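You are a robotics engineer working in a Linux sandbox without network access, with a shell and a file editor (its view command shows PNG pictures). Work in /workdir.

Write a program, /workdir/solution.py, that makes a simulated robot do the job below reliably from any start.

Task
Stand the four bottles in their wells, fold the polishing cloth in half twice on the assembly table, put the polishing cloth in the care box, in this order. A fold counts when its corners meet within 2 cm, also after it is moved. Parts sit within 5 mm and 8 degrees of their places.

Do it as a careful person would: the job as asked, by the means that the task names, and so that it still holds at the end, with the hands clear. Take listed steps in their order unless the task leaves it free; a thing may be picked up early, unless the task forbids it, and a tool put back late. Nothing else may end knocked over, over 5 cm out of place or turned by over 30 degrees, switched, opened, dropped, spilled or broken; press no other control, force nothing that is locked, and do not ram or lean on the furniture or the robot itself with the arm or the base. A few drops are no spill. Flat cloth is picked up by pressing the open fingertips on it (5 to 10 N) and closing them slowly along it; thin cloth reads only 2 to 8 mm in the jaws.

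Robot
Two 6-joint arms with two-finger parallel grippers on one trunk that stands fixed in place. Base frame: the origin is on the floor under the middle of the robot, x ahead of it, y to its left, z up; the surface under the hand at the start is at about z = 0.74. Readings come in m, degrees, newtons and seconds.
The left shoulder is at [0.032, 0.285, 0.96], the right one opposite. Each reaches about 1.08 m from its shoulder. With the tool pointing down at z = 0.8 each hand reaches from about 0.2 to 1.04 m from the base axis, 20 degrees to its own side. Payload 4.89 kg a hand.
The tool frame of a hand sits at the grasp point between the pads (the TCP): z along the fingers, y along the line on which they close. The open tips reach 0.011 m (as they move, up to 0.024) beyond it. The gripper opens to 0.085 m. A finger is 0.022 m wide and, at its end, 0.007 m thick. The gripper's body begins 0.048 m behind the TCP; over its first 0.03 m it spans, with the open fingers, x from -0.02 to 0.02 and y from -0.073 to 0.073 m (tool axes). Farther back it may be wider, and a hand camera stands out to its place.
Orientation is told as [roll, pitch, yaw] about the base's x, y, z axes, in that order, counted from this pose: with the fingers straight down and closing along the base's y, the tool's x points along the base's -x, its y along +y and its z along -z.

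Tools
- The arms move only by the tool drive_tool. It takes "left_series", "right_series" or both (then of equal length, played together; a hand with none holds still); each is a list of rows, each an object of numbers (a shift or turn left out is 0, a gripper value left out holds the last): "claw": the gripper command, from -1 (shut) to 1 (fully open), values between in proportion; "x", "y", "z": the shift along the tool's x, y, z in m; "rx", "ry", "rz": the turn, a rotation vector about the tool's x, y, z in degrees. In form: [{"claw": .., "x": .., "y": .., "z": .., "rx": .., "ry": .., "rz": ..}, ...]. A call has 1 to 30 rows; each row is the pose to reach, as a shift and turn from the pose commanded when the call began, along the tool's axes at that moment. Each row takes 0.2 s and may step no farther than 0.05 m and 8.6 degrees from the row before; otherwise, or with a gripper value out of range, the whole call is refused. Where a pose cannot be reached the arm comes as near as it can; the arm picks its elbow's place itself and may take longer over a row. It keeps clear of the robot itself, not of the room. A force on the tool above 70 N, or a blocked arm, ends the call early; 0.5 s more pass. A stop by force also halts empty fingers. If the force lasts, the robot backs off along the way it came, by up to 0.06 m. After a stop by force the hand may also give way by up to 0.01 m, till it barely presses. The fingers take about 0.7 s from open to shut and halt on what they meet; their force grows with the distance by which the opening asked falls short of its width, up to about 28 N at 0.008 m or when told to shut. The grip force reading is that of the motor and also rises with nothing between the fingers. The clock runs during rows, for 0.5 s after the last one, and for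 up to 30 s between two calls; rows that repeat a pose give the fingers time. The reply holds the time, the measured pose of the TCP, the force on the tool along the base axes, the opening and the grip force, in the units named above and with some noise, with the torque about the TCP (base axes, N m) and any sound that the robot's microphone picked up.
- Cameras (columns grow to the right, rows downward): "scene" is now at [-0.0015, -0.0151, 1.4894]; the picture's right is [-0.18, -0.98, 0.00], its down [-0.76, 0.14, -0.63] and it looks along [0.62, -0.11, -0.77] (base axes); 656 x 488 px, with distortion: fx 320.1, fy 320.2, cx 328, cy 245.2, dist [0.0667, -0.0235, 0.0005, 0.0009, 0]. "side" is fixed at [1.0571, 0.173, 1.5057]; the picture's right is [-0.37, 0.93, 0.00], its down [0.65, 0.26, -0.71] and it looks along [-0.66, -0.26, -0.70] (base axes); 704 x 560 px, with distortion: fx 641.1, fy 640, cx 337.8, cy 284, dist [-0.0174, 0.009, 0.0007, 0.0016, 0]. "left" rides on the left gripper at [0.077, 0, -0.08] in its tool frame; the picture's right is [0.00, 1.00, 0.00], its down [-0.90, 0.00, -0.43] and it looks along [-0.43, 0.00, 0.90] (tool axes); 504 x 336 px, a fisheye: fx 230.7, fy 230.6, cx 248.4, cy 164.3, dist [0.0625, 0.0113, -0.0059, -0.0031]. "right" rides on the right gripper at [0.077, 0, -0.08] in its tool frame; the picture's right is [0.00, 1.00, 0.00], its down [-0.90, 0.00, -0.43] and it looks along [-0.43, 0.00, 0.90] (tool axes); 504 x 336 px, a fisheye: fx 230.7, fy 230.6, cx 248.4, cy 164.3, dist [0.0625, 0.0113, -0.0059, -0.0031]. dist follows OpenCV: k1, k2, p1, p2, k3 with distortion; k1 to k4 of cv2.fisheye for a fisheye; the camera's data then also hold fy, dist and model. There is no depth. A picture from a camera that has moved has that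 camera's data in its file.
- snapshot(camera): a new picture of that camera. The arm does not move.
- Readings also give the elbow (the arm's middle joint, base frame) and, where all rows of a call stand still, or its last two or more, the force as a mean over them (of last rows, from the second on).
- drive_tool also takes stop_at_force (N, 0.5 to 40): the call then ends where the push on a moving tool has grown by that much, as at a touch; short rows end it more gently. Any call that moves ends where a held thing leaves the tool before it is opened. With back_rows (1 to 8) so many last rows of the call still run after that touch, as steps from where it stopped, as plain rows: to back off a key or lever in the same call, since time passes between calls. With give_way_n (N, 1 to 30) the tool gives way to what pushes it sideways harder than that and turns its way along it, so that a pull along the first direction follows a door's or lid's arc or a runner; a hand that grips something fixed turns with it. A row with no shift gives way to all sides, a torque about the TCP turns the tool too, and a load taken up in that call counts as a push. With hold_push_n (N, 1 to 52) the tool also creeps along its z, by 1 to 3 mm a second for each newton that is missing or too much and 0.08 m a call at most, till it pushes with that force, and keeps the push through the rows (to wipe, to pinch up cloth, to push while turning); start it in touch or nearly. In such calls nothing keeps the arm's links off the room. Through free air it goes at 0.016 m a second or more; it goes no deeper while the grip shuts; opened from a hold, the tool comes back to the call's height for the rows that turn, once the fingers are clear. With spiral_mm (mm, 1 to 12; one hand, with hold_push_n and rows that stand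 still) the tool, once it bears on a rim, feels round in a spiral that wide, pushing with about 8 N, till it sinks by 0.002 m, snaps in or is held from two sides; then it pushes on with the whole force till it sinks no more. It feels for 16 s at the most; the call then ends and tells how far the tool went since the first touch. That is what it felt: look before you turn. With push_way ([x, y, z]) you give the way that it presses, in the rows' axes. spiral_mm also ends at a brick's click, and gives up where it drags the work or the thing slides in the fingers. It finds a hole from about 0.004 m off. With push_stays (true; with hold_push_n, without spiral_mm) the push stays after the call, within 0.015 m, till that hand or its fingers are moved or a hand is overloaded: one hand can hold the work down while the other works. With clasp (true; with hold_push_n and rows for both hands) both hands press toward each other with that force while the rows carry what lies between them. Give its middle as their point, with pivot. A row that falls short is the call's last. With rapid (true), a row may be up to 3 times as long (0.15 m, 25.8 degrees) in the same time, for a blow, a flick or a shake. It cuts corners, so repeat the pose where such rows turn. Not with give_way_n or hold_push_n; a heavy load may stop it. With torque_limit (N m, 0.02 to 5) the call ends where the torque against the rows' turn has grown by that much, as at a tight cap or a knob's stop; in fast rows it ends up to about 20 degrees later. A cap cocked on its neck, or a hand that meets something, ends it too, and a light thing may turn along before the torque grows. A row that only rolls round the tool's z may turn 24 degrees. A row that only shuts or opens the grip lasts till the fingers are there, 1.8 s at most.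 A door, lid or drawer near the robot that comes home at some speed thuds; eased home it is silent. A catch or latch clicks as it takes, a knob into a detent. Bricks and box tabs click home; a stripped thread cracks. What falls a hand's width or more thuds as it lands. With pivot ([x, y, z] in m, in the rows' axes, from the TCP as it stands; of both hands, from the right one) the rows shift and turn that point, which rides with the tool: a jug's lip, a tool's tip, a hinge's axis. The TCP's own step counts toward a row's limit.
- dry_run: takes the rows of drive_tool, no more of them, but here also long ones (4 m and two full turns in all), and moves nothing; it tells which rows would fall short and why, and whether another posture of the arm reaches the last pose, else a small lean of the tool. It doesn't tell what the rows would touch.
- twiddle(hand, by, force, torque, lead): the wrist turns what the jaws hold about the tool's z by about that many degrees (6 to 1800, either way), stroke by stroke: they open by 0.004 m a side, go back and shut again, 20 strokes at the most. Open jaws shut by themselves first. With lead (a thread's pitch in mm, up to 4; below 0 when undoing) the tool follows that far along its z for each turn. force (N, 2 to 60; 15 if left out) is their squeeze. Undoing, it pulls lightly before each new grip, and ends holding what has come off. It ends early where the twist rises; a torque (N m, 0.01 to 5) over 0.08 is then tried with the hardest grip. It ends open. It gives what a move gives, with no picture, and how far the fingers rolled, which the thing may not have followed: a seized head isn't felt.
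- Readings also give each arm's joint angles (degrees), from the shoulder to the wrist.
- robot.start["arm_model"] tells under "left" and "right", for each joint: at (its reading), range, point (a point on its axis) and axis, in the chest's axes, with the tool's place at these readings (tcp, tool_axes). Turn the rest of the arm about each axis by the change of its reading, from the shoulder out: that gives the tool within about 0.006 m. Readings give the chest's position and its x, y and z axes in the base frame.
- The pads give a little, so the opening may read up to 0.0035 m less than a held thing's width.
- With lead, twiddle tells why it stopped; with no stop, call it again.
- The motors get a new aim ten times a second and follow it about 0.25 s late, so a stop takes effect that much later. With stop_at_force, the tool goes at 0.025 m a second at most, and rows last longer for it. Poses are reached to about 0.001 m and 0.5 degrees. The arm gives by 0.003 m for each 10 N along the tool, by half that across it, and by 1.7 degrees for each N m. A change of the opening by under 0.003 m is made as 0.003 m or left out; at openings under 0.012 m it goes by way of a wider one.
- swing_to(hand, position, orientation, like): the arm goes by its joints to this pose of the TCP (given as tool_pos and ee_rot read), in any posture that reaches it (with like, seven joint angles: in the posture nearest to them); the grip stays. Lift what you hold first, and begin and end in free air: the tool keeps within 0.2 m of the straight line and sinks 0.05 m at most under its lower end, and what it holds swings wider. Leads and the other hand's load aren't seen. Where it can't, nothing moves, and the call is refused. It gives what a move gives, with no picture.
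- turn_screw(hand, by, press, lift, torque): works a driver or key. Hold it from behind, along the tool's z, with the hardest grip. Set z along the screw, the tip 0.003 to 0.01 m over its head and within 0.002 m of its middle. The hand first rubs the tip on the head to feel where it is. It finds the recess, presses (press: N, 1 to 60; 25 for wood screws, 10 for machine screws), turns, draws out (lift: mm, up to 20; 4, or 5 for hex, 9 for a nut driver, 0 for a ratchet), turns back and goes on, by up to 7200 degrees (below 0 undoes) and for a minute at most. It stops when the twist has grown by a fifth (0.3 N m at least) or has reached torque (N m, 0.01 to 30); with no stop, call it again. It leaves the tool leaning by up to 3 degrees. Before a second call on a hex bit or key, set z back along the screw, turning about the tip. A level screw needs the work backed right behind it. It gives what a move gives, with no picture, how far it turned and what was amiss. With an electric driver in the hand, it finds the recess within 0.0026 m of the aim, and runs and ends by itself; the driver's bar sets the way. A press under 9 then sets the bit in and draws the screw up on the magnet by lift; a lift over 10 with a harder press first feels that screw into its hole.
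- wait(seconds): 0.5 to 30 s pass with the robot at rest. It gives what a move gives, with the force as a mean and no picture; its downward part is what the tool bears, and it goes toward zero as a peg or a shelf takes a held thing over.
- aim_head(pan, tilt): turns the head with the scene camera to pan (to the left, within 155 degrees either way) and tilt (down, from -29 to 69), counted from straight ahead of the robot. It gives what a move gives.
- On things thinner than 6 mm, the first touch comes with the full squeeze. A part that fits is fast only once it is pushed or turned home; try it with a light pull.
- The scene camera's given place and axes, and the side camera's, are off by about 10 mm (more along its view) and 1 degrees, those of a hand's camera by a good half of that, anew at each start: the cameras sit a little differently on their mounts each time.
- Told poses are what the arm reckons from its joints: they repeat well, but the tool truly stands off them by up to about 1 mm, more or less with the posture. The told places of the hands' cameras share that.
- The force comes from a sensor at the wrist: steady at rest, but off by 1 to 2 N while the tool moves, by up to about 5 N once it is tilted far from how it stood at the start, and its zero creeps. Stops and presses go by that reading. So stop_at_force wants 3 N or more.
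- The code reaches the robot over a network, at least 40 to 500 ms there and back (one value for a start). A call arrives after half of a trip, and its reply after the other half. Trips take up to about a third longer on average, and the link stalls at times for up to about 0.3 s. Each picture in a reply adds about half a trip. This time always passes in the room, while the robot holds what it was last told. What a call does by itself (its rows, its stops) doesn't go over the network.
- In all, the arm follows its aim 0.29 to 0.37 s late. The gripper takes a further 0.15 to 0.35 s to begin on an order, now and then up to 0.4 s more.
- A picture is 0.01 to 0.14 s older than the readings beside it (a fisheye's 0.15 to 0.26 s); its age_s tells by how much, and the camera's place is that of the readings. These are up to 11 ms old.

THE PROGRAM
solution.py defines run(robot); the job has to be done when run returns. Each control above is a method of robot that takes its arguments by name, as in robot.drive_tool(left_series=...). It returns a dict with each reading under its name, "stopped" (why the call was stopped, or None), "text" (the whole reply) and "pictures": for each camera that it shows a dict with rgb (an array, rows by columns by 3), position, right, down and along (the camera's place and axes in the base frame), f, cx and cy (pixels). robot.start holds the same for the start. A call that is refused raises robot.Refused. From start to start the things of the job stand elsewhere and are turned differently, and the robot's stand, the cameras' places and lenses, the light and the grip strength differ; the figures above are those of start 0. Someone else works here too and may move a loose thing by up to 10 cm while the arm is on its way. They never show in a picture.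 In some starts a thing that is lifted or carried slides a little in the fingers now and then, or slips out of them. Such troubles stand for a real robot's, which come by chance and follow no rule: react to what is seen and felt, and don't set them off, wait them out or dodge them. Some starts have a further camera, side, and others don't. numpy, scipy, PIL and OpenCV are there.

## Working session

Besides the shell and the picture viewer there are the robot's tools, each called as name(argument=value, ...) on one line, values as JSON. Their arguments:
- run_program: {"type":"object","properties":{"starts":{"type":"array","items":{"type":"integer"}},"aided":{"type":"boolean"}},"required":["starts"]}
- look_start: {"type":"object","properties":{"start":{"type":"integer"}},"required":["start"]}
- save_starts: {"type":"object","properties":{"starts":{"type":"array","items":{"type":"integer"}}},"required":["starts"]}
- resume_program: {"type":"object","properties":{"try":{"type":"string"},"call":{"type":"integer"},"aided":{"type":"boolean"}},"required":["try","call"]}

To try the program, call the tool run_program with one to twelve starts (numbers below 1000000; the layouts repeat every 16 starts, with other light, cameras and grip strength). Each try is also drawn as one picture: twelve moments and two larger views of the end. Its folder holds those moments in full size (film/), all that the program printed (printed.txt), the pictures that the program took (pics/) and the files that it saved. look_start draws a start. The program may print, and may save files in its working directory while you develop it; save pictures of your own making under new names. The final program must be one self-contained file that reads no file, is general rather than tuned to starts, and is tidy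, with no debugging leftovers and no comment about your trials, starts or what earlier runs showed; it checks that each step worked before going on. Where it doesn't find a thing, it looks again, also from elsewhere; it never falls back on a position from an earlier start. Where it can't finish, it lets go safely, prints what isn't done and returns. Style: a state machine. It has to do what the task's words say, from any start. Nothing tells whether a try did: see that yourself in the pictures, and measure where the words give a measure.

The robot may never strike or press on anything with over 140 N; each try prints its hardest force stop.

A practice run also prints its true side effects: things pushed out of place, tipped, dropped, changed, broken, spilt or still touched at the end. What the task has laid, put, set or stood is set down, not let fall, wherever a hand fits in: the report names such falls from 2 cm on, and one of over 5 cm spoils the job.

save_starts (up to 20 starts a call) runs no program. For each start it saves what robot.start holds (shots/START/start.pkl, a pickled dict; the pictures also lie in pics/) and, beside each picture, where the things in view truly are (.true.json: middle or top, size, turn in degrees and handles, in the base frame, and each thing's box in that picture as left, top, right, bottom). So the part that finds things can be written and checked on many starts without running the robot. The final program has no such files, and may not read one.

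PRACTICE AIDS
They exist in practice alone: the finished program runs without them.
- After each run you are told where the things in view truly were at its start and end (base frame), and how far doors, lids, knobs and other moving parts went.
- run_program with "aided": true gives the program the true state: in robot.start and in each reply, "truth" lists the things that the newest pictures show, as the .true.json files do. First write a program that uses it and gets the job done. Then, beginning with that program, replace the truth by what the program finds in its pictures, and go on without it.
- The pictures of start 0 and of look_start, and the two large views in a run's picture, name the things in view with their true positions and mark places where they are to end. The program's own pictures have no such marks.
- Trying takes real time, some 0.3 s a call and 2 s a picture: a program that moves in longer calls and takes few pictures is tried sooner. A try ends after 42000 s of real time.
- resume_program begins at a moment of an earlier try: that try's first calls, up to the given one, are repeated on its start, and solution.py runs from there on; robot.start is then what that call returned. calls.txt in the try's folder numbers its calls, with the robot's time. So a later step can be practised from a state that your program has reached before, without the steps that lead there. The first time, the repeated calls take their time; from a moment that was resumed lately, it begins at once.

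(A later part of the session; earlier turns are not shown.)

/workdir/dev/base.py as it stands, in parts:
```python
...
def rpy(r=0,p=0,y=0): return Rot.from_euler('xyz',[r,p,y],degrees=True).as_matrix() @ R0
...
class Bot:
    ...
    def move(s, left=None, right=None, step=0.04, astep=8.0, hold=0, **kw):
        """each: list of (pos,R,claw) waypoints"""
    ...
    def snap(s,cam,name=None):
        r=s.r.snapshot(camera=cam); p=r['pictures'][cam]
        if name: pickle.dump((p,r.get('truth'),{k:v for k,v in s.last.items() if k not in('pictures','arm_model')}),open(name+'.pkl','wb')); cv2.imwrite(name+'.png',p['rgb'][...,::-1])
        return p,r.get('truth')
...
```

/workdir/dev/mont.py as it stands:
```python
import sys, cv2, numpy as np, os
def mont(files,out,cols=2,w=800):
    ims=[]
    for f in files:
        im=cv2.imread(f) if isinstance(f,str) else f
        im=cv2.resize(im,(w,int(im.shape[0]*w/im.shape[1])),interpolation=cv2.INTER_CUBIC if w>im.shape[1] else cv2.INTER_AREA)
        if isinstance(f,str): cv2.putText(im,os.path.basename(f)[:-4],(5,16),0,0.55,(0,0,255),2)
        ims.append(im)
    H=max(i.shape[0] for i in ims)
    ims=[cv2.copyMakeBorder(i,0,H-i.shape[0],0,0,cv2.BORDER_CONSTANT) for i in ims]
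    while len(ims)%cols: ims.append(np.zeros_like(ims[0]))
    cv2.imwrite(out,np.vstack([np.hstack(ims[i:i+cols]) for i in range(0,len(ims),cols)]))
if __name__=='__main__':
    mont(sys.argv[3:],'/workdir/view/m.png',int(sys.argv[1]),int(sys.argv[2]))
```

View /workdir/view/m.png

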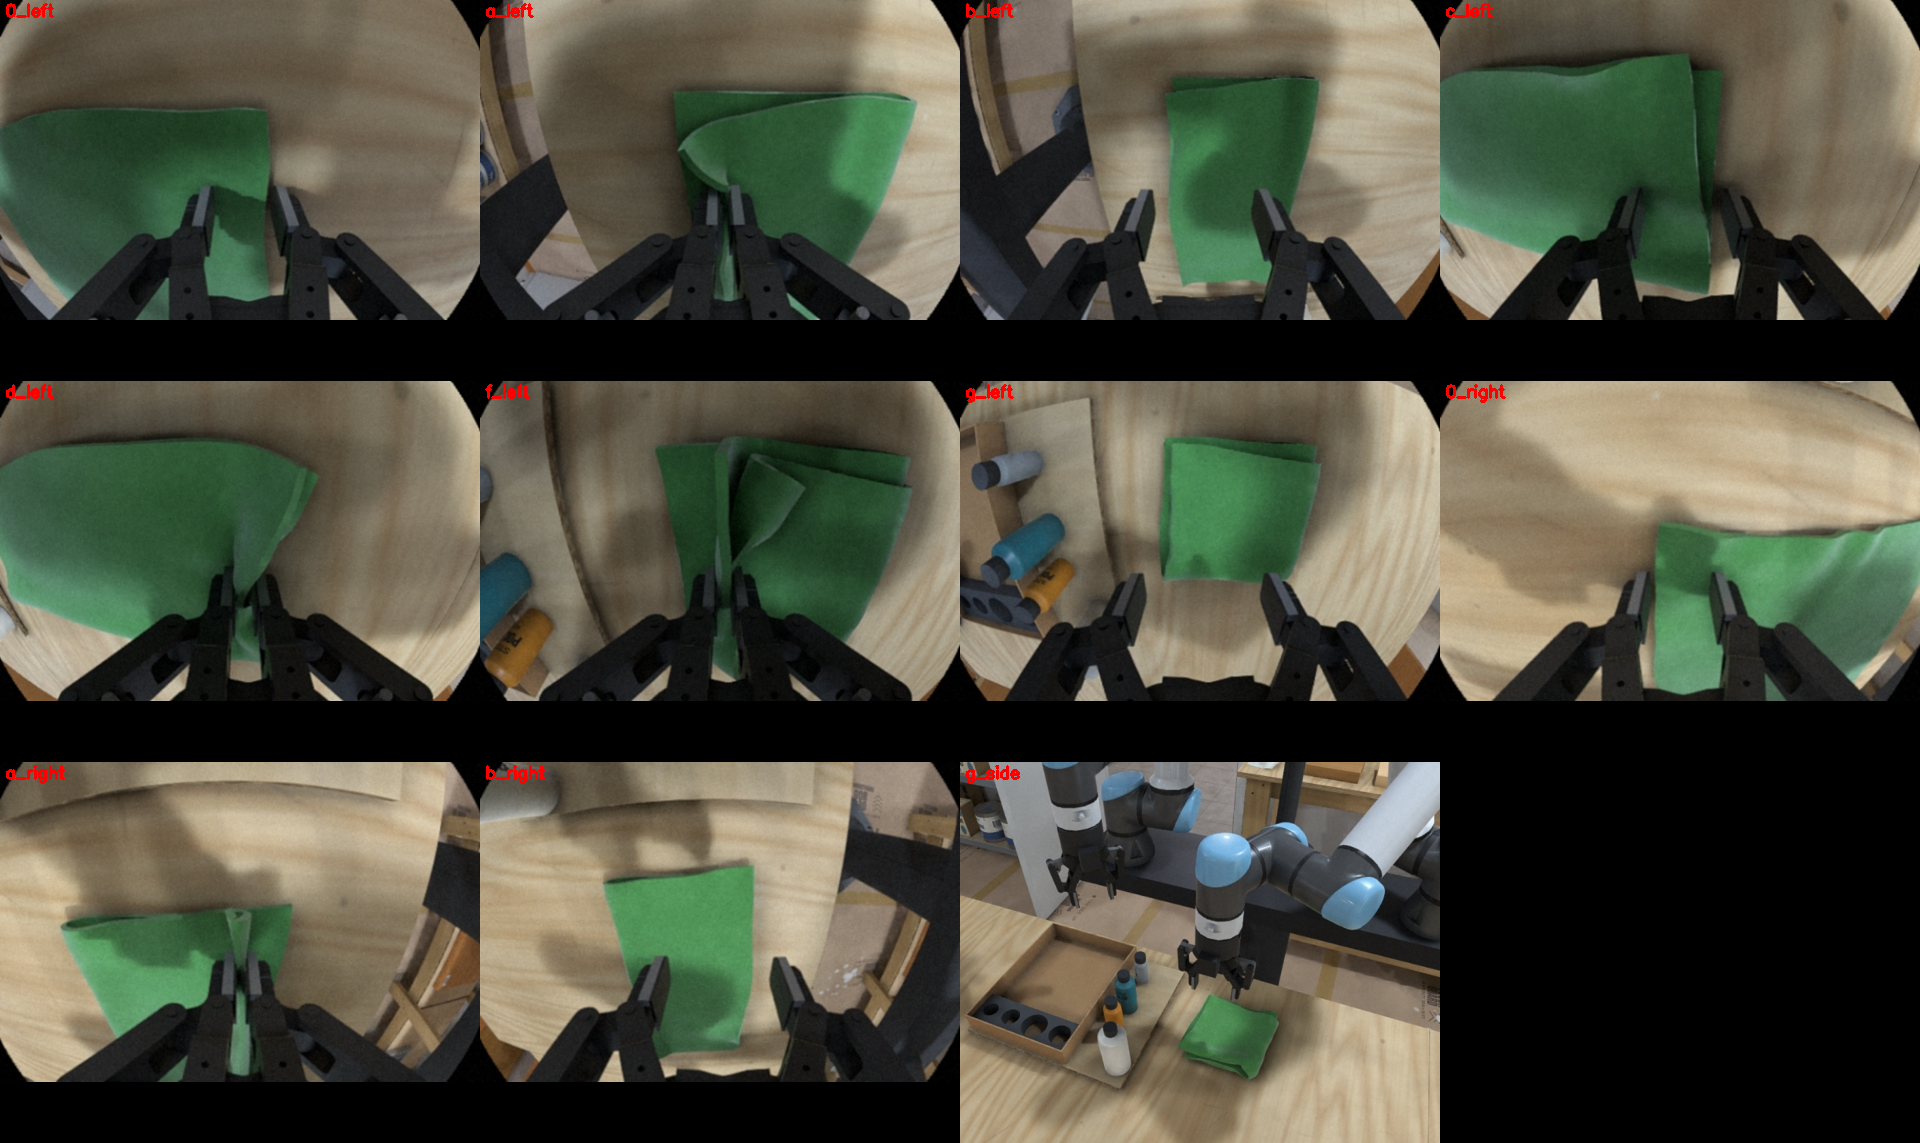

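```bash
cd /workdir && cat > dev/exp12.py <<'EOF'
def run(robot):
    b=Bot(robot)
    T={t['name']+('_top' if 'top' in t else ''):t for t in robot.start['truth']}
    box=np.array(T['care box']['centre']); cl=np.array(T['polishing cloth']['centre'])
    blk=box[:2]+[0.116,0]
    b.move(left=([0.60,0.20,1.08],rpy(0,20,0),1),right=([0.62,-0.25,1.08],rpy(0,20,0),1),hold=2,step=0.05)
    b.snap('left','a_left'); b.snap('right','a_right'); b.snap('scene','a_scene')
    b.move(left=([cl[0]+0.07,cl[1]+0.04,0.96],rpy(0,20,0)),right=([blk[0]+0.06,blk[1]-0.02,0.92],rpy(0,20,0)),hold=2,step=0.05)
    b.snap('left','b_left'); b.snap('right','b_right')
    b.move(left=([cl[0]-0.02,cl[1]+0.12,0.96],rpy(0,10,-90)),right=([blk[0]+0.02,blk[1]-0.03,0.86],rpy(0,0,0)),hold=2,step=0.05)
    b.snap('left','c_left'); b.snap('right','c_right')
    b.move(left=[([0.45,0.45,1.05],rpy(0,0,-45)),([0.4,0.5,1.05],rpy(0,0,0))],right=[([blk[0],blk[1]-0.02,0.93],rpy(0,0,45)),([blk[0],blk[1]+0.02,0.92],rpy(0,0,90))],hold=2,step=0.05)
    b.snap('right','d_right')
    b.move(right=[([blk[0],blk[1]+0.1,0.98],rpy(0,0,45)),([box[0]+0.08,box[1]+0.25,0.97],rpy(0,20,0))],hold=2,step=0.05)
    b.snap('right','e_right')
    b.move(right=([box[0]+0.0,box[1]+0.27,0.93],rpy(0,0,-70)),hold=2,step=0.05)
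    b.snap('right','f_right')
EOF
cat dev/base.py dev/exp12.py > solution.py
```

```text
(no output)
```

run_program(starts=[17,19,20,21,22,23,26,27,28,29,30,31], aided=true)

```text
start 17: the program ran to its end; ended at 21 s after 16 calls; force stops 0; side effects: none; picture: runs/013_start17/film.png
truly, at the start (base frame, m): sealer bottle middle [0.524, -0.165, 0.761], turned 179.0 degrees; cleaner bottle middle [0.713, -0.323, 0.814], turned 178.0 degrees; polish bottle middle [0.617, -0.257, 0.799], turned -32.0 degrees; filler bottle middle [0.737, -0.208, 0.754], turned 178.0 degrees; polishing cloth middle [0.565, -0.058, 0.765], its own corners [[0.62, 0.021, 0.744], [0.581, -0.077, 0.742], [0.466, 0.012, 0.744], [0.667, -0.101, 0.751]], 21% lying open; assembly table top [0.81, -0.29, 0.74], turned -90.0 degrees; care box top [0.584, -0.485, 0.756], turned -90.0 degrees; care kit board middle [0.62, -0.43, 0.746], turned -90.0 degrees; care box middle [0.62, -0.485, 0.774], turned -90.0 degrees
truly, at the end (base frame, m): sealer bottle middle [0.524, -0.165, 0.761], turned 179.0 degrees; cleaner bottle middle [0.713, -0.323, 0.814], turned 178.0 degrees; polish bottle middle [0.617, -0.257, 0.799], turned -32.0 degrees; filler bottle middle [0.737, -0.208, 0.754], turned 178.0 degrees; polishing cloth middle [0.565, -0.058, 0.765], its own corners [[0.62, 0.021, 0.744], [0.581, -0.077, 0.742], [0.466, 0.012, 0.744], [0.667, -0.101, 0.751]], 21% lying open; assembly table top [0.81, -0.29, 0.74], turned -90.0 degrees; care box top [0.584, -0.485, 0.756], turned -90.0 degrees; care kit board middle [0.62, -0.43, 0.746], turned -90.0 degrees; care box middle [0.62, -0.485, 0.774], turned -90.0 degrees

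start 19: the program crashed; ended at 5 s after 5 calls; force stops 0; side effects: none; picture: runs/013_start19/film.png
truly, at the start (base frame, m): sealer bottle middle [0.524, -0.226, 0.806], turned -12.0 degrees; cleaner bottle middle [0.93, -0.192, 0.765], turned -91.0 degrees; polish bottle middle [0.69, -0.176, 0.799], turned 175.0 degrees; filler bottle middle [0.545, -0.106, 0.754], turned -176.0 degrees; polishing cloth middle [0.75, 0.028, 0.765], its own corners [[0.809, 0.103, 0.744], [0.765, 0.008, 0.742], [0.655, 0.104, 0.744], [0.849, -0.022, 0.751]], 21% lying open; assembly table top [0.86, -0.19, 0.74], turned -90.0 degrees; care box top [0.634, -0.385, 0.756], turned -90.0 degrees; care kit board middle [0.67, -0.33, 0.746], turned -90.0 degrees; care box middle [0.67, -0.385, 0.774], turned -90.0 degrees
truly, at the end (base frame, m): sealer bottle middle [0.524, -0.226, 0.806], turned -12.0 degrees; cleaner bottle middle [0.93, -0.192, 0.765], turned -91.0 degrees; polish bottle middle [0.69, -0.176, 0.799], turned 175.0 degrees; filler bottle middle [0.545, -0.106, 0.754], turned -176.0 degrees; polishing cloth middle [0.75, 0.028, 0.765], its own corners [[0.809, 0.103, 0.744], [0.765, 0.008, 0.742], [0.655, 0.104, 0.744], [0.849, -0.022, 0.751]], 21% lying open; assembly table top [0.86, -0.19, 0.74], turned -90.0 degrees; care box top [0.634, -0.385, 0.756], turned -90.0 degrees; care box middle [0.67, -0.385, 0.774], turned -90.0 degrees; care kit board middle [0.67, -0.33, 0.746], turned -90.0 degrees; purple t-shirt middle [0.837, -0.758, 0.784], its own corners (two of the hem, then the upper outer ends) [[0.845, -0.852, 0.743], [0.819, -0.748, 0.742], [0.966, -0.839, 0.752], [0.778, -0.827, 0.741]], the middle of its top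 edge [0.869, -0.648, 0.745], 12% lying open
Traceback (most recent call last):
  File "solution.py", line 98, in run
    b.move(left=([cl[0]+0.07,cl[1]+0.04,0.96],rpy(0,20,0)),right=([blk[0]+0.06,blk[1]-0.02,0.92],rpy(0,20,0)),hold=2,step=0.05)
    ~~~~~~^^^^^^^^^^^^^^^^^^^^^^^^^^^^^^^^^^^^^^^^^^^^^^^^^^^^^^^^^^^^^^^^^^^^^^^^^^^^^^^^^^^^^^^^^^^^^^^^^^^^^^^^^^^^^^^^^^^^^
  File "solution.py", line 50, in move
    if np.linalg.norm(s.pose(h)[0]-base[h][0])>0.012: raise RuntimeError('short '+h+str(base[h][0])+s.last['text'])
                                                      ^^^^^^^^^^^^^^^^^^^^^^^^^^^^^^^^^^^^^^^^^^^^^^^^^^^^^^^^^^^^^
RuntimeError: short left[0.82  0.068 0.96 ]time_s: 4.7
left_tool_pos: [0.7871, 0.0875, 0.9762]
left_ee_rot: [0.0, 19.6, -0.1]
left_force: [-0.1, 0.1, 0.0]
left_moment: [-0.03, -0.01, -0.01]
left_gripper_width: 0.0853
left_grasp_force: 0.1
left_joint angles: [13.5, 69.6, 0.0, 1.2, 51.8, 85.5, 12.7]
left_elbow: [0.446, 0.3199, 1.1081]
left hand out of reach, approached as far as the arm can: row 7 (row 7: joint 3 at its end (1 is at the shoulder); short by 0.042 m and 0.0 degrees)
right_tool_pos: [0.8457, -0.4057, 0.9194]
right_ee_rot: [0.1, 20.0, 0.0]
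right_force: [0.6, -0.1, 0.5]
right_moment: [-0.01, 0.06, 0.01]
right_gripper_width: 0.0853
right_grasp_force: 0.0
right_joint angles: [-7.9, 61.2, 0.0, 26.5, 67.8, 92.6, -7.5]
right_elbow: [0.43, -0.4651, 1.1651]
left joints allow a turn about the tool's z of: [180.0, -160.0]
right joints allow a turn about the tool's z of: [180.0, -160.0]
chest position: [0.0001, -0.0, 0.9599]
chest axes: [[1.0, -0.0001, 0.0], [0.0001, 1.0, 0.0001], [0.0, -0.0001, 1.0]]
head pan, tilt: [-0.1, 47.9]

start 20: the program ran to its end; ended at 20 s after 16 calls; force stops 0; side effects: none; picture: runs/013_start20/film.png
truly, at the start (base frame, m): sealer bottle middle [0.609, 0.035, 0.761], turned 179.0 degrees; cleaner bottle middle [0.823, -0.061, 0.765], turned -88.0 degrees; polish bottle middle [0.451, 0.014, 0.757], turned -3.0 degrees; filler bottle middle [0.504, -0.008, 0.754], turned 0.0 degrees; polishing cloth middle [0.617, 0.173, 0.765], its own corners [[0.682, 0.243, 0.744], [0.631, 0.151, 0.742], [0.529, 0.255, 0.744], [0.712, 0.115, 0.751]], 21% lying open; assembly table top [0.76, -0.09, 0.74], turned -90.0 degrees; care box top [0.534, -0.285, 0.756], turned -90.0 degrees; care box middle [0.57, -0.285, 0.774], turned -90.0 degrees; care kit board middle [0.57, -0.23, 0.746], turned -90.0 degrees
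truly, at the end (base frame, m): sealer bottle middle [0.609, 0.035, 0.761], turned 179.0 degrees; cleaner bottle middle [0.823, -0.061, 0.765], turned -88.0 degrees; polish bottle middle [0.451, 0.014, 0.757], turned -3.0 degrees; filler bottle middle [0.504, -0.008, 0.754], turned 0.0 degrees; polishing cloth middle [0.617, 0.173, 0.765], its own corners [[0.682, 0.243, 0.744], [0.631, 0.151, 0.742], [0.529, 0.255, 0.744], [0.712, 0.115, 0.751]], 21% lying open; assembly table top [0.76, -0.09, 0.74], turned -90.0 degrees; care box top [0.534, -0.285, 0.756], turned -90.0 degrees; care kit board middle [0.57, -0.23, 0.746], turned -90.0 degrees; care box middle [0.57, -0.285, 0.774], turned -90.0 degrees

start 21: the program ran to its end; ended at 20 s after 16 calls; force stops 0; side effects: none; picture: runs/013_start21/film.png
truly, at the start (base frame, m): sealer bottle middle [0.434, -0.258, 0.806], turned 2.0 degrees; cleaner bottle middle [0.578, -0.313, 0.814], turned 144.0 degrees; polish bottle middle [0.372, -0.281, 0.799], turned -151.0 degrees; filler bottle middle [0.444, -0.324, 0.793], turned 63.0 degrees; polishing cloth middle [0.466, -0.031, 0.765], its own corners [[0.543, 0.027, 0.744], [0.476, -0.054, 0.742], [0.394, 0.066, 0.744], [0.55, -0.104, 0.751]], 20% lying open; assembly table top [0.66, -0.29, 0.74], turned -90.0 degrees; care box top [0.434, -0.485, 0.756], turned -90.0 degrees; care box middle [0.47, -0.485, 0.774], turned -90.0 degrees; care kit board middle [0.47, -0.43, 0.746], turned -90.0 degrees
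truly, at the end (base frame, m): sealer bottle middle [0.434, -0.258, 0.806], turned 2.0 degrees; cleaner bottle middle [0.578, -0.313, 0.814], turned 144.0 degrees; polish bottle middle [0.372, -0.281, 0.799], turned -151.0 degrees; filler bottle middle [0.444, -0.324, 0.793], turned 63.0 degrees; polishing cloth middle [0.466, -0.031, 0.765], its own corners [[0.543, 0.027, 0.744], [0.476, -0.054, 0.742], [0.394, 0.066, 0.744], [0.55, -0.104, 0.751]], 20% lying open; assembly table top [0.66, -0.29, 0.74], turned -90.0 degrees; care box top [0.434, -0.485, 0.756], turned -90.0 degrees; care kit board middle [0.47, -0.43, 0.746], turned -90.0 degrees; care box middle [0.47, -0.485, 0.774], turned -90.0 degrees

start 22: the program ran to its end; ended at 21 s after 16 calls; force stops 0; side effects: none; picture: runs/013_start22/film.png
truly, at the start (base frame, m): sealer bottle middle [0.38, -0.12, 0.761], turned 11.0 degrees; cleaner bottle middle [0.663, -0.269, 0.814], turned 14.0 degrees; polish bottle middle [0.582, -0.275, 0.799], turned -95.0 degrees; filler bottle middle [0.533, -0.206, 0.793], turned 47.0 degrees; polishing cloth middle [0.564, -0.041, 0.765], its own corners [[0.606, 0.045, 0.744], [0.583, -0.058, 0.742], [0.455, 0.013, 0.743], [0.671, -0.068, 0.751]], 21% lying open; assembly table top [0.76, -0.24, 0.74], turned -90.0 degrees; care box top [0.534, -0.435, 0.756], turned -90.0 degrees; care box middle [0.57, -0.435, 0.774], turned -90.0 degrees; care kit board middle [0.57, -0.38, 0.746], turned -90.0 degrees
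truly, at the end (base frame, m): sealer bottle middle [0.38, -0.12, 0.761], turned 11.0 degrees; cleaner bottle middle [0.663, -0.269, 0.814], turned 14.0 degrees; polish bottle middle [0.582, -0.275, 0.799], turned -95.0 degrees; filler bottle middle [0.533, -0.206, 0.793], turned 47.0 degrees; polishing cloth middle [0.564, -0.041, 0.765], its own corners [[0.606, 0.045, 0.744], [0.583, -0.058, 0.742], [0.455, 0.013, 0.743], [0.671, -0.068, 0.751]], 21% lying open; assembly table top [0.76, -0.24, 0.74], turned -90.0 degrees; care box top [0.534, -0.435, 0.756], turned -90.0 degrees; care kit board middle [0.57, -0.38, 0.746], turned -90.0 degrees; care box middle [0.57, -0.435, 0.774], turned -90.0 degrees

start 23: the program ran to its end; ended at 20 s after 16 calls; force stops 0; side effects: none; picture: runs/013_start23/film.png
truly, at the start (base frame, m): sealer bottle middle [0.451, -0.116, 0.761], turned -1.0 degrees; cleaner bottle middle [0.661, -0.225, 0.814], turned -149.0 degrees; polish bottle middle [0.589, -0.226, 0.799], turned -54.0 degrees; filler bottle middle [0.432, -0.234, 0.793], turned 35.0 degrees; polishing cloth middle [0.572, -0.025, 0.764], its own corners [[0.618, 0.059, 0.744], [0.591, -0.042, 0.742], [0.462, 0.035, 0.743], [0.678, -0.058, 0.752]], 22% lying open; assembly table top [0.71, -0.24, 0.74], turned -90.0 degrees; care box top [0.484, -0.435, 0.756], turned -90.0 degrees; care box middle [0.52, -0.435, 0.774], turned -90.0 degrees; care kit board middle [0.52, -0.38, 0.746], turned -90.0 degrees; purple t-shirt middle [0.687, -0.808, 0.784], its own corners (two of the hem, then the upper outer ends) [[0.695, -0.902, 0.743], [0.669, -0.798, 0.742], [0.816, -0.889, 0.752], [0.628, -0.877, 0.741]], the middle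 of its top edge [0.719, -0.698, 0.745], 12% lying open
truly, at the end (base frame, m): sealer bottle middle [0.451, -0.116, 0.761], turned -1.0 degrees; cleaner bottle middle [0.661, -0.225, 0.814], turned -149.0 degrees; polish bottle middle [0.589, -0.226, 0.799], turned -54.0 degrees; filler bottle middle [0.432, -0.234, 0.793], turned 35.0 degrees; polishing cloth middle [0.572, -0.025, 0.764], its own corners [[0.618, 0.059, 0.744], [0.591, -0.042, 0.742], [0.462, 0.035, 0.743], [0.678, -0.058, 0.752]], 22% lying open; assembly table top [0.71, -0.24, 0.74], turned -90.0 degrees; care box top [0.484, -0.435, 0.756], turned -90.0 degrees; care kit board middle [0.52, -0.38, 0.746], turned -90.0 degrees; care box middle [0.52, -0.435, 0.774], turned -90.0 degrees

start 26: the program ran to its end; ended at 23 s after 16 calls; force stops 0; side effects: none; picture: runs/013_start26/film.png
truly, at the start (base frame, m): sealer bottle middle [0.49, -0.268, 0.806], turned -116.0 degrees; cleaner bottle middle [0.829, -0.2, 0.765], turned -88.0 degrees; polish bottle middle [0.561, -0.127, 0.757], turned -1.0 degrees; filler bottle middle [0.434, -0.159, 0.754], turned 180.0 degrees; polishing cloth middle [0.625, -0.009, 0.765], its own corners [[0.7, 0.051, 0.744], [0.635, -0.032, 0.742], [0.55, 0.086, 0.744], [0.711, -0.079, 0.751]], 21% lying open; assembly table top [0.76, -0.24, 0.74], turned -90.0 degrees; care box top [0.534, -0.435, 0.756], turned -90.0 degrees; care box middle [0.57, -0.435, 0.774], turned -90.0 degrees; care kit board middle [0.57, -0.38, 0.746], turned -90.0 degrees
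truly, at the end (base frame, m): sealer bottle middle [0.49, -0.268, 0.806], turned -116.0 degrees; cleaner bottle middle [0.829, -0.2, 0.765], turned -88.0 degrees; polish bottle middle [0.561, -0.127, 0.757], turned -1.0 degrees; filler bottle middle [0.434, -0.159, 0.754], turned 180.0 degrees; polishing cloth middle [0.625, -0.009, 0.765], its own corners [[0.7, 0.051, 0.744], [0.635, -0.032, 0.742], [0.55, 0.086, 0.744], [0.711, -0.079, 0.751]], 21% lying open; assembly table top [0.76, -0.24, 0.74], turned -90.0 degrees; care box top [0.534, -0.435, 0.756], turned -90.0 degrees; care kit board middle [0.57, -0.38, 0.746], turned -90.0 degrees; care box middle [0.57, -0.435, 0.774], turned -90.0 degrees

start 27: the program ran to its end; ended at 20 s after 16 calls; force stops 0; side effects: none; picture: runs/013_start27/film.png
truly, at the start (base frame, m): sealer bottle middle [0.676, -0.107, 0.806], turned 94.0 degrees; cleaner bottle middle [0.567, 0.052, 0.765], turned 178.0 degrees; polish bottle middle [0.401, 0.009, 0.757], turned 0.0 degrees; filler bottle middle [0.563, -0.137, 0.793], turned 61.0 degrees; polishing cloth middle [0.539, 0.174, 0.765], its own corners [[0.616, 0.23, 0.744], [0.548, 0.15, 0.742], [0.468, 0.272, 0.744], [0.622, 0.099, 0.751]], 21% lying open; assembly table top [0.71, -0.09, 0.74], turned -90.0 degrees; care box top [0.484, -0.285, 0.756], turned -90.0 degrees; care box middle [0.52, -0.285, 0.774], turned -90.0 degrees; care kit board middle [0.52, -0.23, 0.746], turned -90.0 degrees
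truly, at the end (base frame, m): sealer bottle middle [0.676, -0.107, 0.806], turned 94.0 degrees; cleaner bottle middle [0.567, 0.052, 0.765], turned 178.0 degrees; polish bottle middle [0.401, 0.009, 0.757], turned 0.0 degrees; filler bottle middle [0.563, -0.137, 0.793], turned 61.0 degrees; polishing cloth middle [0.539, 0.174, 0.765], its own corners [[0.616, 0.23, 0.744], [0.548, 0.15, 0.742], [0.468, 0.272, 0.744], [0.622, 0.099, 0.751]], 21% lying open; assembly table top [0.71, -0.09, 0.74], turned -90.0 degrees; care box top [0.484, -0.285, 0.756], turned -90.0 degrees; care kit board middle [0.52, -0.23, 0.746], turned -90.0 degrees; care box middle [0.52, -0.285, 0.774], turned -90.0 degrees

start 28: the program ran to its end; ended at 29 s after 16 calls; force stops 0; side effects: none; picture: runs/013_start28/film.png
truly, at the start (base frame, m): sealer bottle middle [0.409, -0.124, 0.761], turned -167.0 degrees; cleaner bottle middle [0.4, -0.264, 0.814], turned 177.0 degrees; polish bottle middle [0.585, -0.231, 0.799], turned 86.0 degrees; filler bottle middle [0.378, -0.157, 0.754], turned 15.0 degrees; polishing cloth middle [0.534, -0.053, 0.764], its own corners [[0.563, 0.038, 0.745], [0.555, -0.068, 0.742], [0.414, -0.011, 0.743], [0.644, -0.068, 0.751]], 22% lying open; assembly table top [0.71, -0.24, 0.74], turned -90.0 degrees; care box top [0.484, -0.435, 0.756], turned -90.0 degrees; care box middle [0.52, -0.435, 0.774], turned -90.0 degrees; care kit board middle [0.52, -0.38, 0.746], turned -90.0 degrees
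truly, at the end (base frame, m): sealer bottle middle [0.409, -0.124, 0.761], turned -167.0 degrees; cleaner bottle middle [0.4, -0.264, 0.814], turned 177.0 degrees; polish bottle middle [0.585, -0.231, 0.799], turned 86.0 degrees; filler bottle middle [0.378, -0.157, 0.754], turned 15.0 degrees; polishing cloth middle [0.534, -0.053, 0.764], its own corners [[0.563, 0.038, 0.745], [0.555, -0.068, 0.742], [0.414, -0.011, 0.743], [0.644, -0.068, 0.751]], 22% lying open; assembly table top [0.71, -0.24, 0.74], turned -90.0 degrees; care box top [0.484, -0.435, 0.756], turned -90.0 degrees; care kit board middle [0.52, -0.38, 0.746], turned -90.0 degrees; care box middle [0.52, -0.435, 0.774], turned -90.0 degrees

start 29: the program ran to its end; ended at 25 s after 16 calls; force stops 0; side effects: none; picture: runs/013_start29/film.png
truly, at the start (base frame, m): sealer bottle middle [0.4, -0.296, 0.806], turned 2.0 degrees; cleaner bottle middle [0.661, -0.161, 0.765], turned -3.0 degrees; polish bottle middle [0.492, -0.302, 0.799], turned 136.0 degrees; filler bottle middle [0.313, -0.322, 0.793], turned -9.0 degrees; polishing cloth middle [0.465, -0.036, 0.765], its own corners [[0.541, 0.023, 0.744], [0.475, -0.059, 0.742], [0.391, 0.06, 0.744], [0.55, -0.108, 0.751]], 20% lying open; assembly table top [0.66, -0.29, 0.74], turned -90.0 degrees; care box top [0.434, -0.485, 0.756], turned -90.0 degrees; care box middle [0.47, -0.485, 0.774], turned -90.0 degrees; care kit board middle [0.47, -0.43, 0.746], turned -90.0 degrees; purple t-shirt middle [0.637, -0.858, 0.784], its own corners (two of the hem, then the upper outer ends) [[0.645, -0.952, 0.743], [0.619, -0.848, 0.742], [0.766, -0.939, 0.752], [0.578, -0.927, 0.741]], the middle of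 its top edge [0.669, -0.748, 0.745], 12% lying open
truly, at the end (base frame, m): sealer bottle middle [0.4, -0.296, 0.806], turned 2.0 degrees; cleaner bottle middle [0.661, -0.161, 0.765], turned -3.0 degrees; polish bottle middle [0.492, -0.302, 0.799], turned 136.0 degrees; filler bottle middle [0.313, -0.322, 0.793], turned -9.0 degrees; polishing cloth middle [0.465, -0.036, 0.765], its own corners [[0.541, 0.023, 0.744], [0.475, -0.059, 0.742], [0.391, 0.06, 0.744], [0.55, -0.108, 0.751]], 20% lying open; assembly table top [0.66, -0.29, 0.74], turned -90.0 degrees; care box top [0.434, -0.485, 0.756], turned -90.0 degrees; care kit board middle [0.47, -0.43, 0.746], turned -90.0 degrees; care box middle [0.47, -0.485, 0.774], turned -90.0 degrees

start 30: the program ran to its end; ended at 23 s after 16 calls; force stops 0; side effects: none; picture: runs/013_start30/film.png
truly, at the start (base frame, m): sealer bottle middle [0.426, -0.113, 0.806], turned 90.0 degrees; cleaner bottle middle [0.623, -0.083, 0.814], turned 169.0 degrees; polish bottle middle [0.554, 0.018, 0.757], turned -179.0 degrees; filler bottle middle [0.487, -0.004, 0.754], turned -179.0 degrees; polishing cloth middle [0.577, 0.168, 0.765], its own corners [[0.631, 0.247, 0.744], [0.593, 0.149, 0.742], [0.478, 0.238, 0.744], [0.679, 0.125, 0.751]], 21% lying open; assembly table top [0.71, -0.09, 0.74], turned -90.0 degrees; care box top [0.484, -0.285, 0.756], turned -90.0 degrees; care box middle [0.52, -0.285, 0.774], turned -90.0 degrees; care kit board middle [0.52, -0.23, 0.746], turned -90.0 degrees
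truly, at the end (base frame, m): sealer bottle middle [0.426, -0.113, 0.806], turned 90.0 degrees; cleaner bottle middle [0.623, -0.083, 0.814], turned 169.0 degrees; polish bottle middle [0.554, 0.018, 0.757], turned -179.0 degrees; filler bottle middle [0.487, -0.004, 0.754], turned -179.0 degrees; polishing cloth middle [0.577, 0.168, 0.765], its own corners [[0.631, 0.247, 0.744], [0.593, 0.149, 0.742], [0.478, 0.238, 0.744], [0.679, 0.125, 0.751]], 21% lying open; assembly table top [0.71, -0.09, 0.74], turned -90.0 degrees; care box top [0.484, -0.285, 0.756], turned -90.0 degrees; care kit board middle [0.52, -0.23, 0.746], turned -90.0 degrees; care box middle [0.52, -0.285, 0.774], turned -90.0 degrees

start 31: the program ran to its end; ended at 25 s after 16 calls; force stops 0; side effects: none; picture: runs/013_start31/film.png
truly, at the start (base frame, m): sealer bottle middle [0.593, -0.069, 0.761], turned -179.0 degrees; cleaner bottle middle [0.702, -0.196, 0.814], turned 83.0 degrees; polish bottle middle [0.519, -0.084, 0.757], turned 180.0 degrees; filler bottle middle [0.464, -0.177, 0.793], turned -70.0 degrees; polishing cloth middle [0.622, 0.039, 0.765], its own corners [[0.706, 0.086, 0.744], [0.629, 0.014, 0.742], [0.563, 0.144, 0.744], [0.696, -0.045, 0.751]], 21% lying open; assembly table top [0.76, -0.19, 0.74], turned -90.0 degrees; care box top [0.534, -0.385, 0.756], turned -90.0 degrees; care box middle [0.57, -0.385, 0.774], turned -90.0 degrees; care kit board middle [0.57, -0.33, 0.746], turned -90.0 degrees; purple t-shirt middle [0.737, -0.758, 0.784], its own corners (two of the hem, then the upper outer ends) [[0.745, -0.852, 0.743], [0.719, -0.748, 0.742], [0.866, -0.839, 0.752], [0.678, -0.827, 0.741]], the middle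 of its top edge [0.769, -0.648, 0.745], 12% lying open
truly, at the end (base frame, m): sealer bottle middle [0.593, -0.069, 0.761], turned -179.0 degrees; cleaner bottle middle [0.702, -0.196, 0.814], turned 83.0 degrees; polish bottle middle [0.519, -0.084, 0.757], turned 180.0 degrees; filler bottle middle [0.464, -0.177, 0.793], turned -70.0 degrees; polishing cloth middle [0.622, 0.039, 0.765], its own corners [[0.706, 0.086, 0.744], [0.629, 0.014, 0.742], [0.563, 0.144, 0.744], [0.696, -0.045, 0.751]], 21% lying open; assembly table top [0.76, -0.19, 0.74], turned -90.0 degrees; care box top [0.534, -0.385, 0.756], turned -90.0 degrees; care kit board middle [0.57, -0.33, 0.746], turned -90.0 degrees; care box middle [0.57, -0.385, 0.774], turned -90.0 degrees
```

```bash
cd /workdir; ls runs | tail -12; python3 dev/mont.py 4 480 runs/013_start20/?_{left,right,scene}.png runs/013_start28/e_right.png runs/013_start27/e_right.png
```

```text
013_start17
013_start19
013_start20
013_start21
013_start22
013_start23
013_start26
013_start27
013_start28
013_start29
013_start30
013_start31
```

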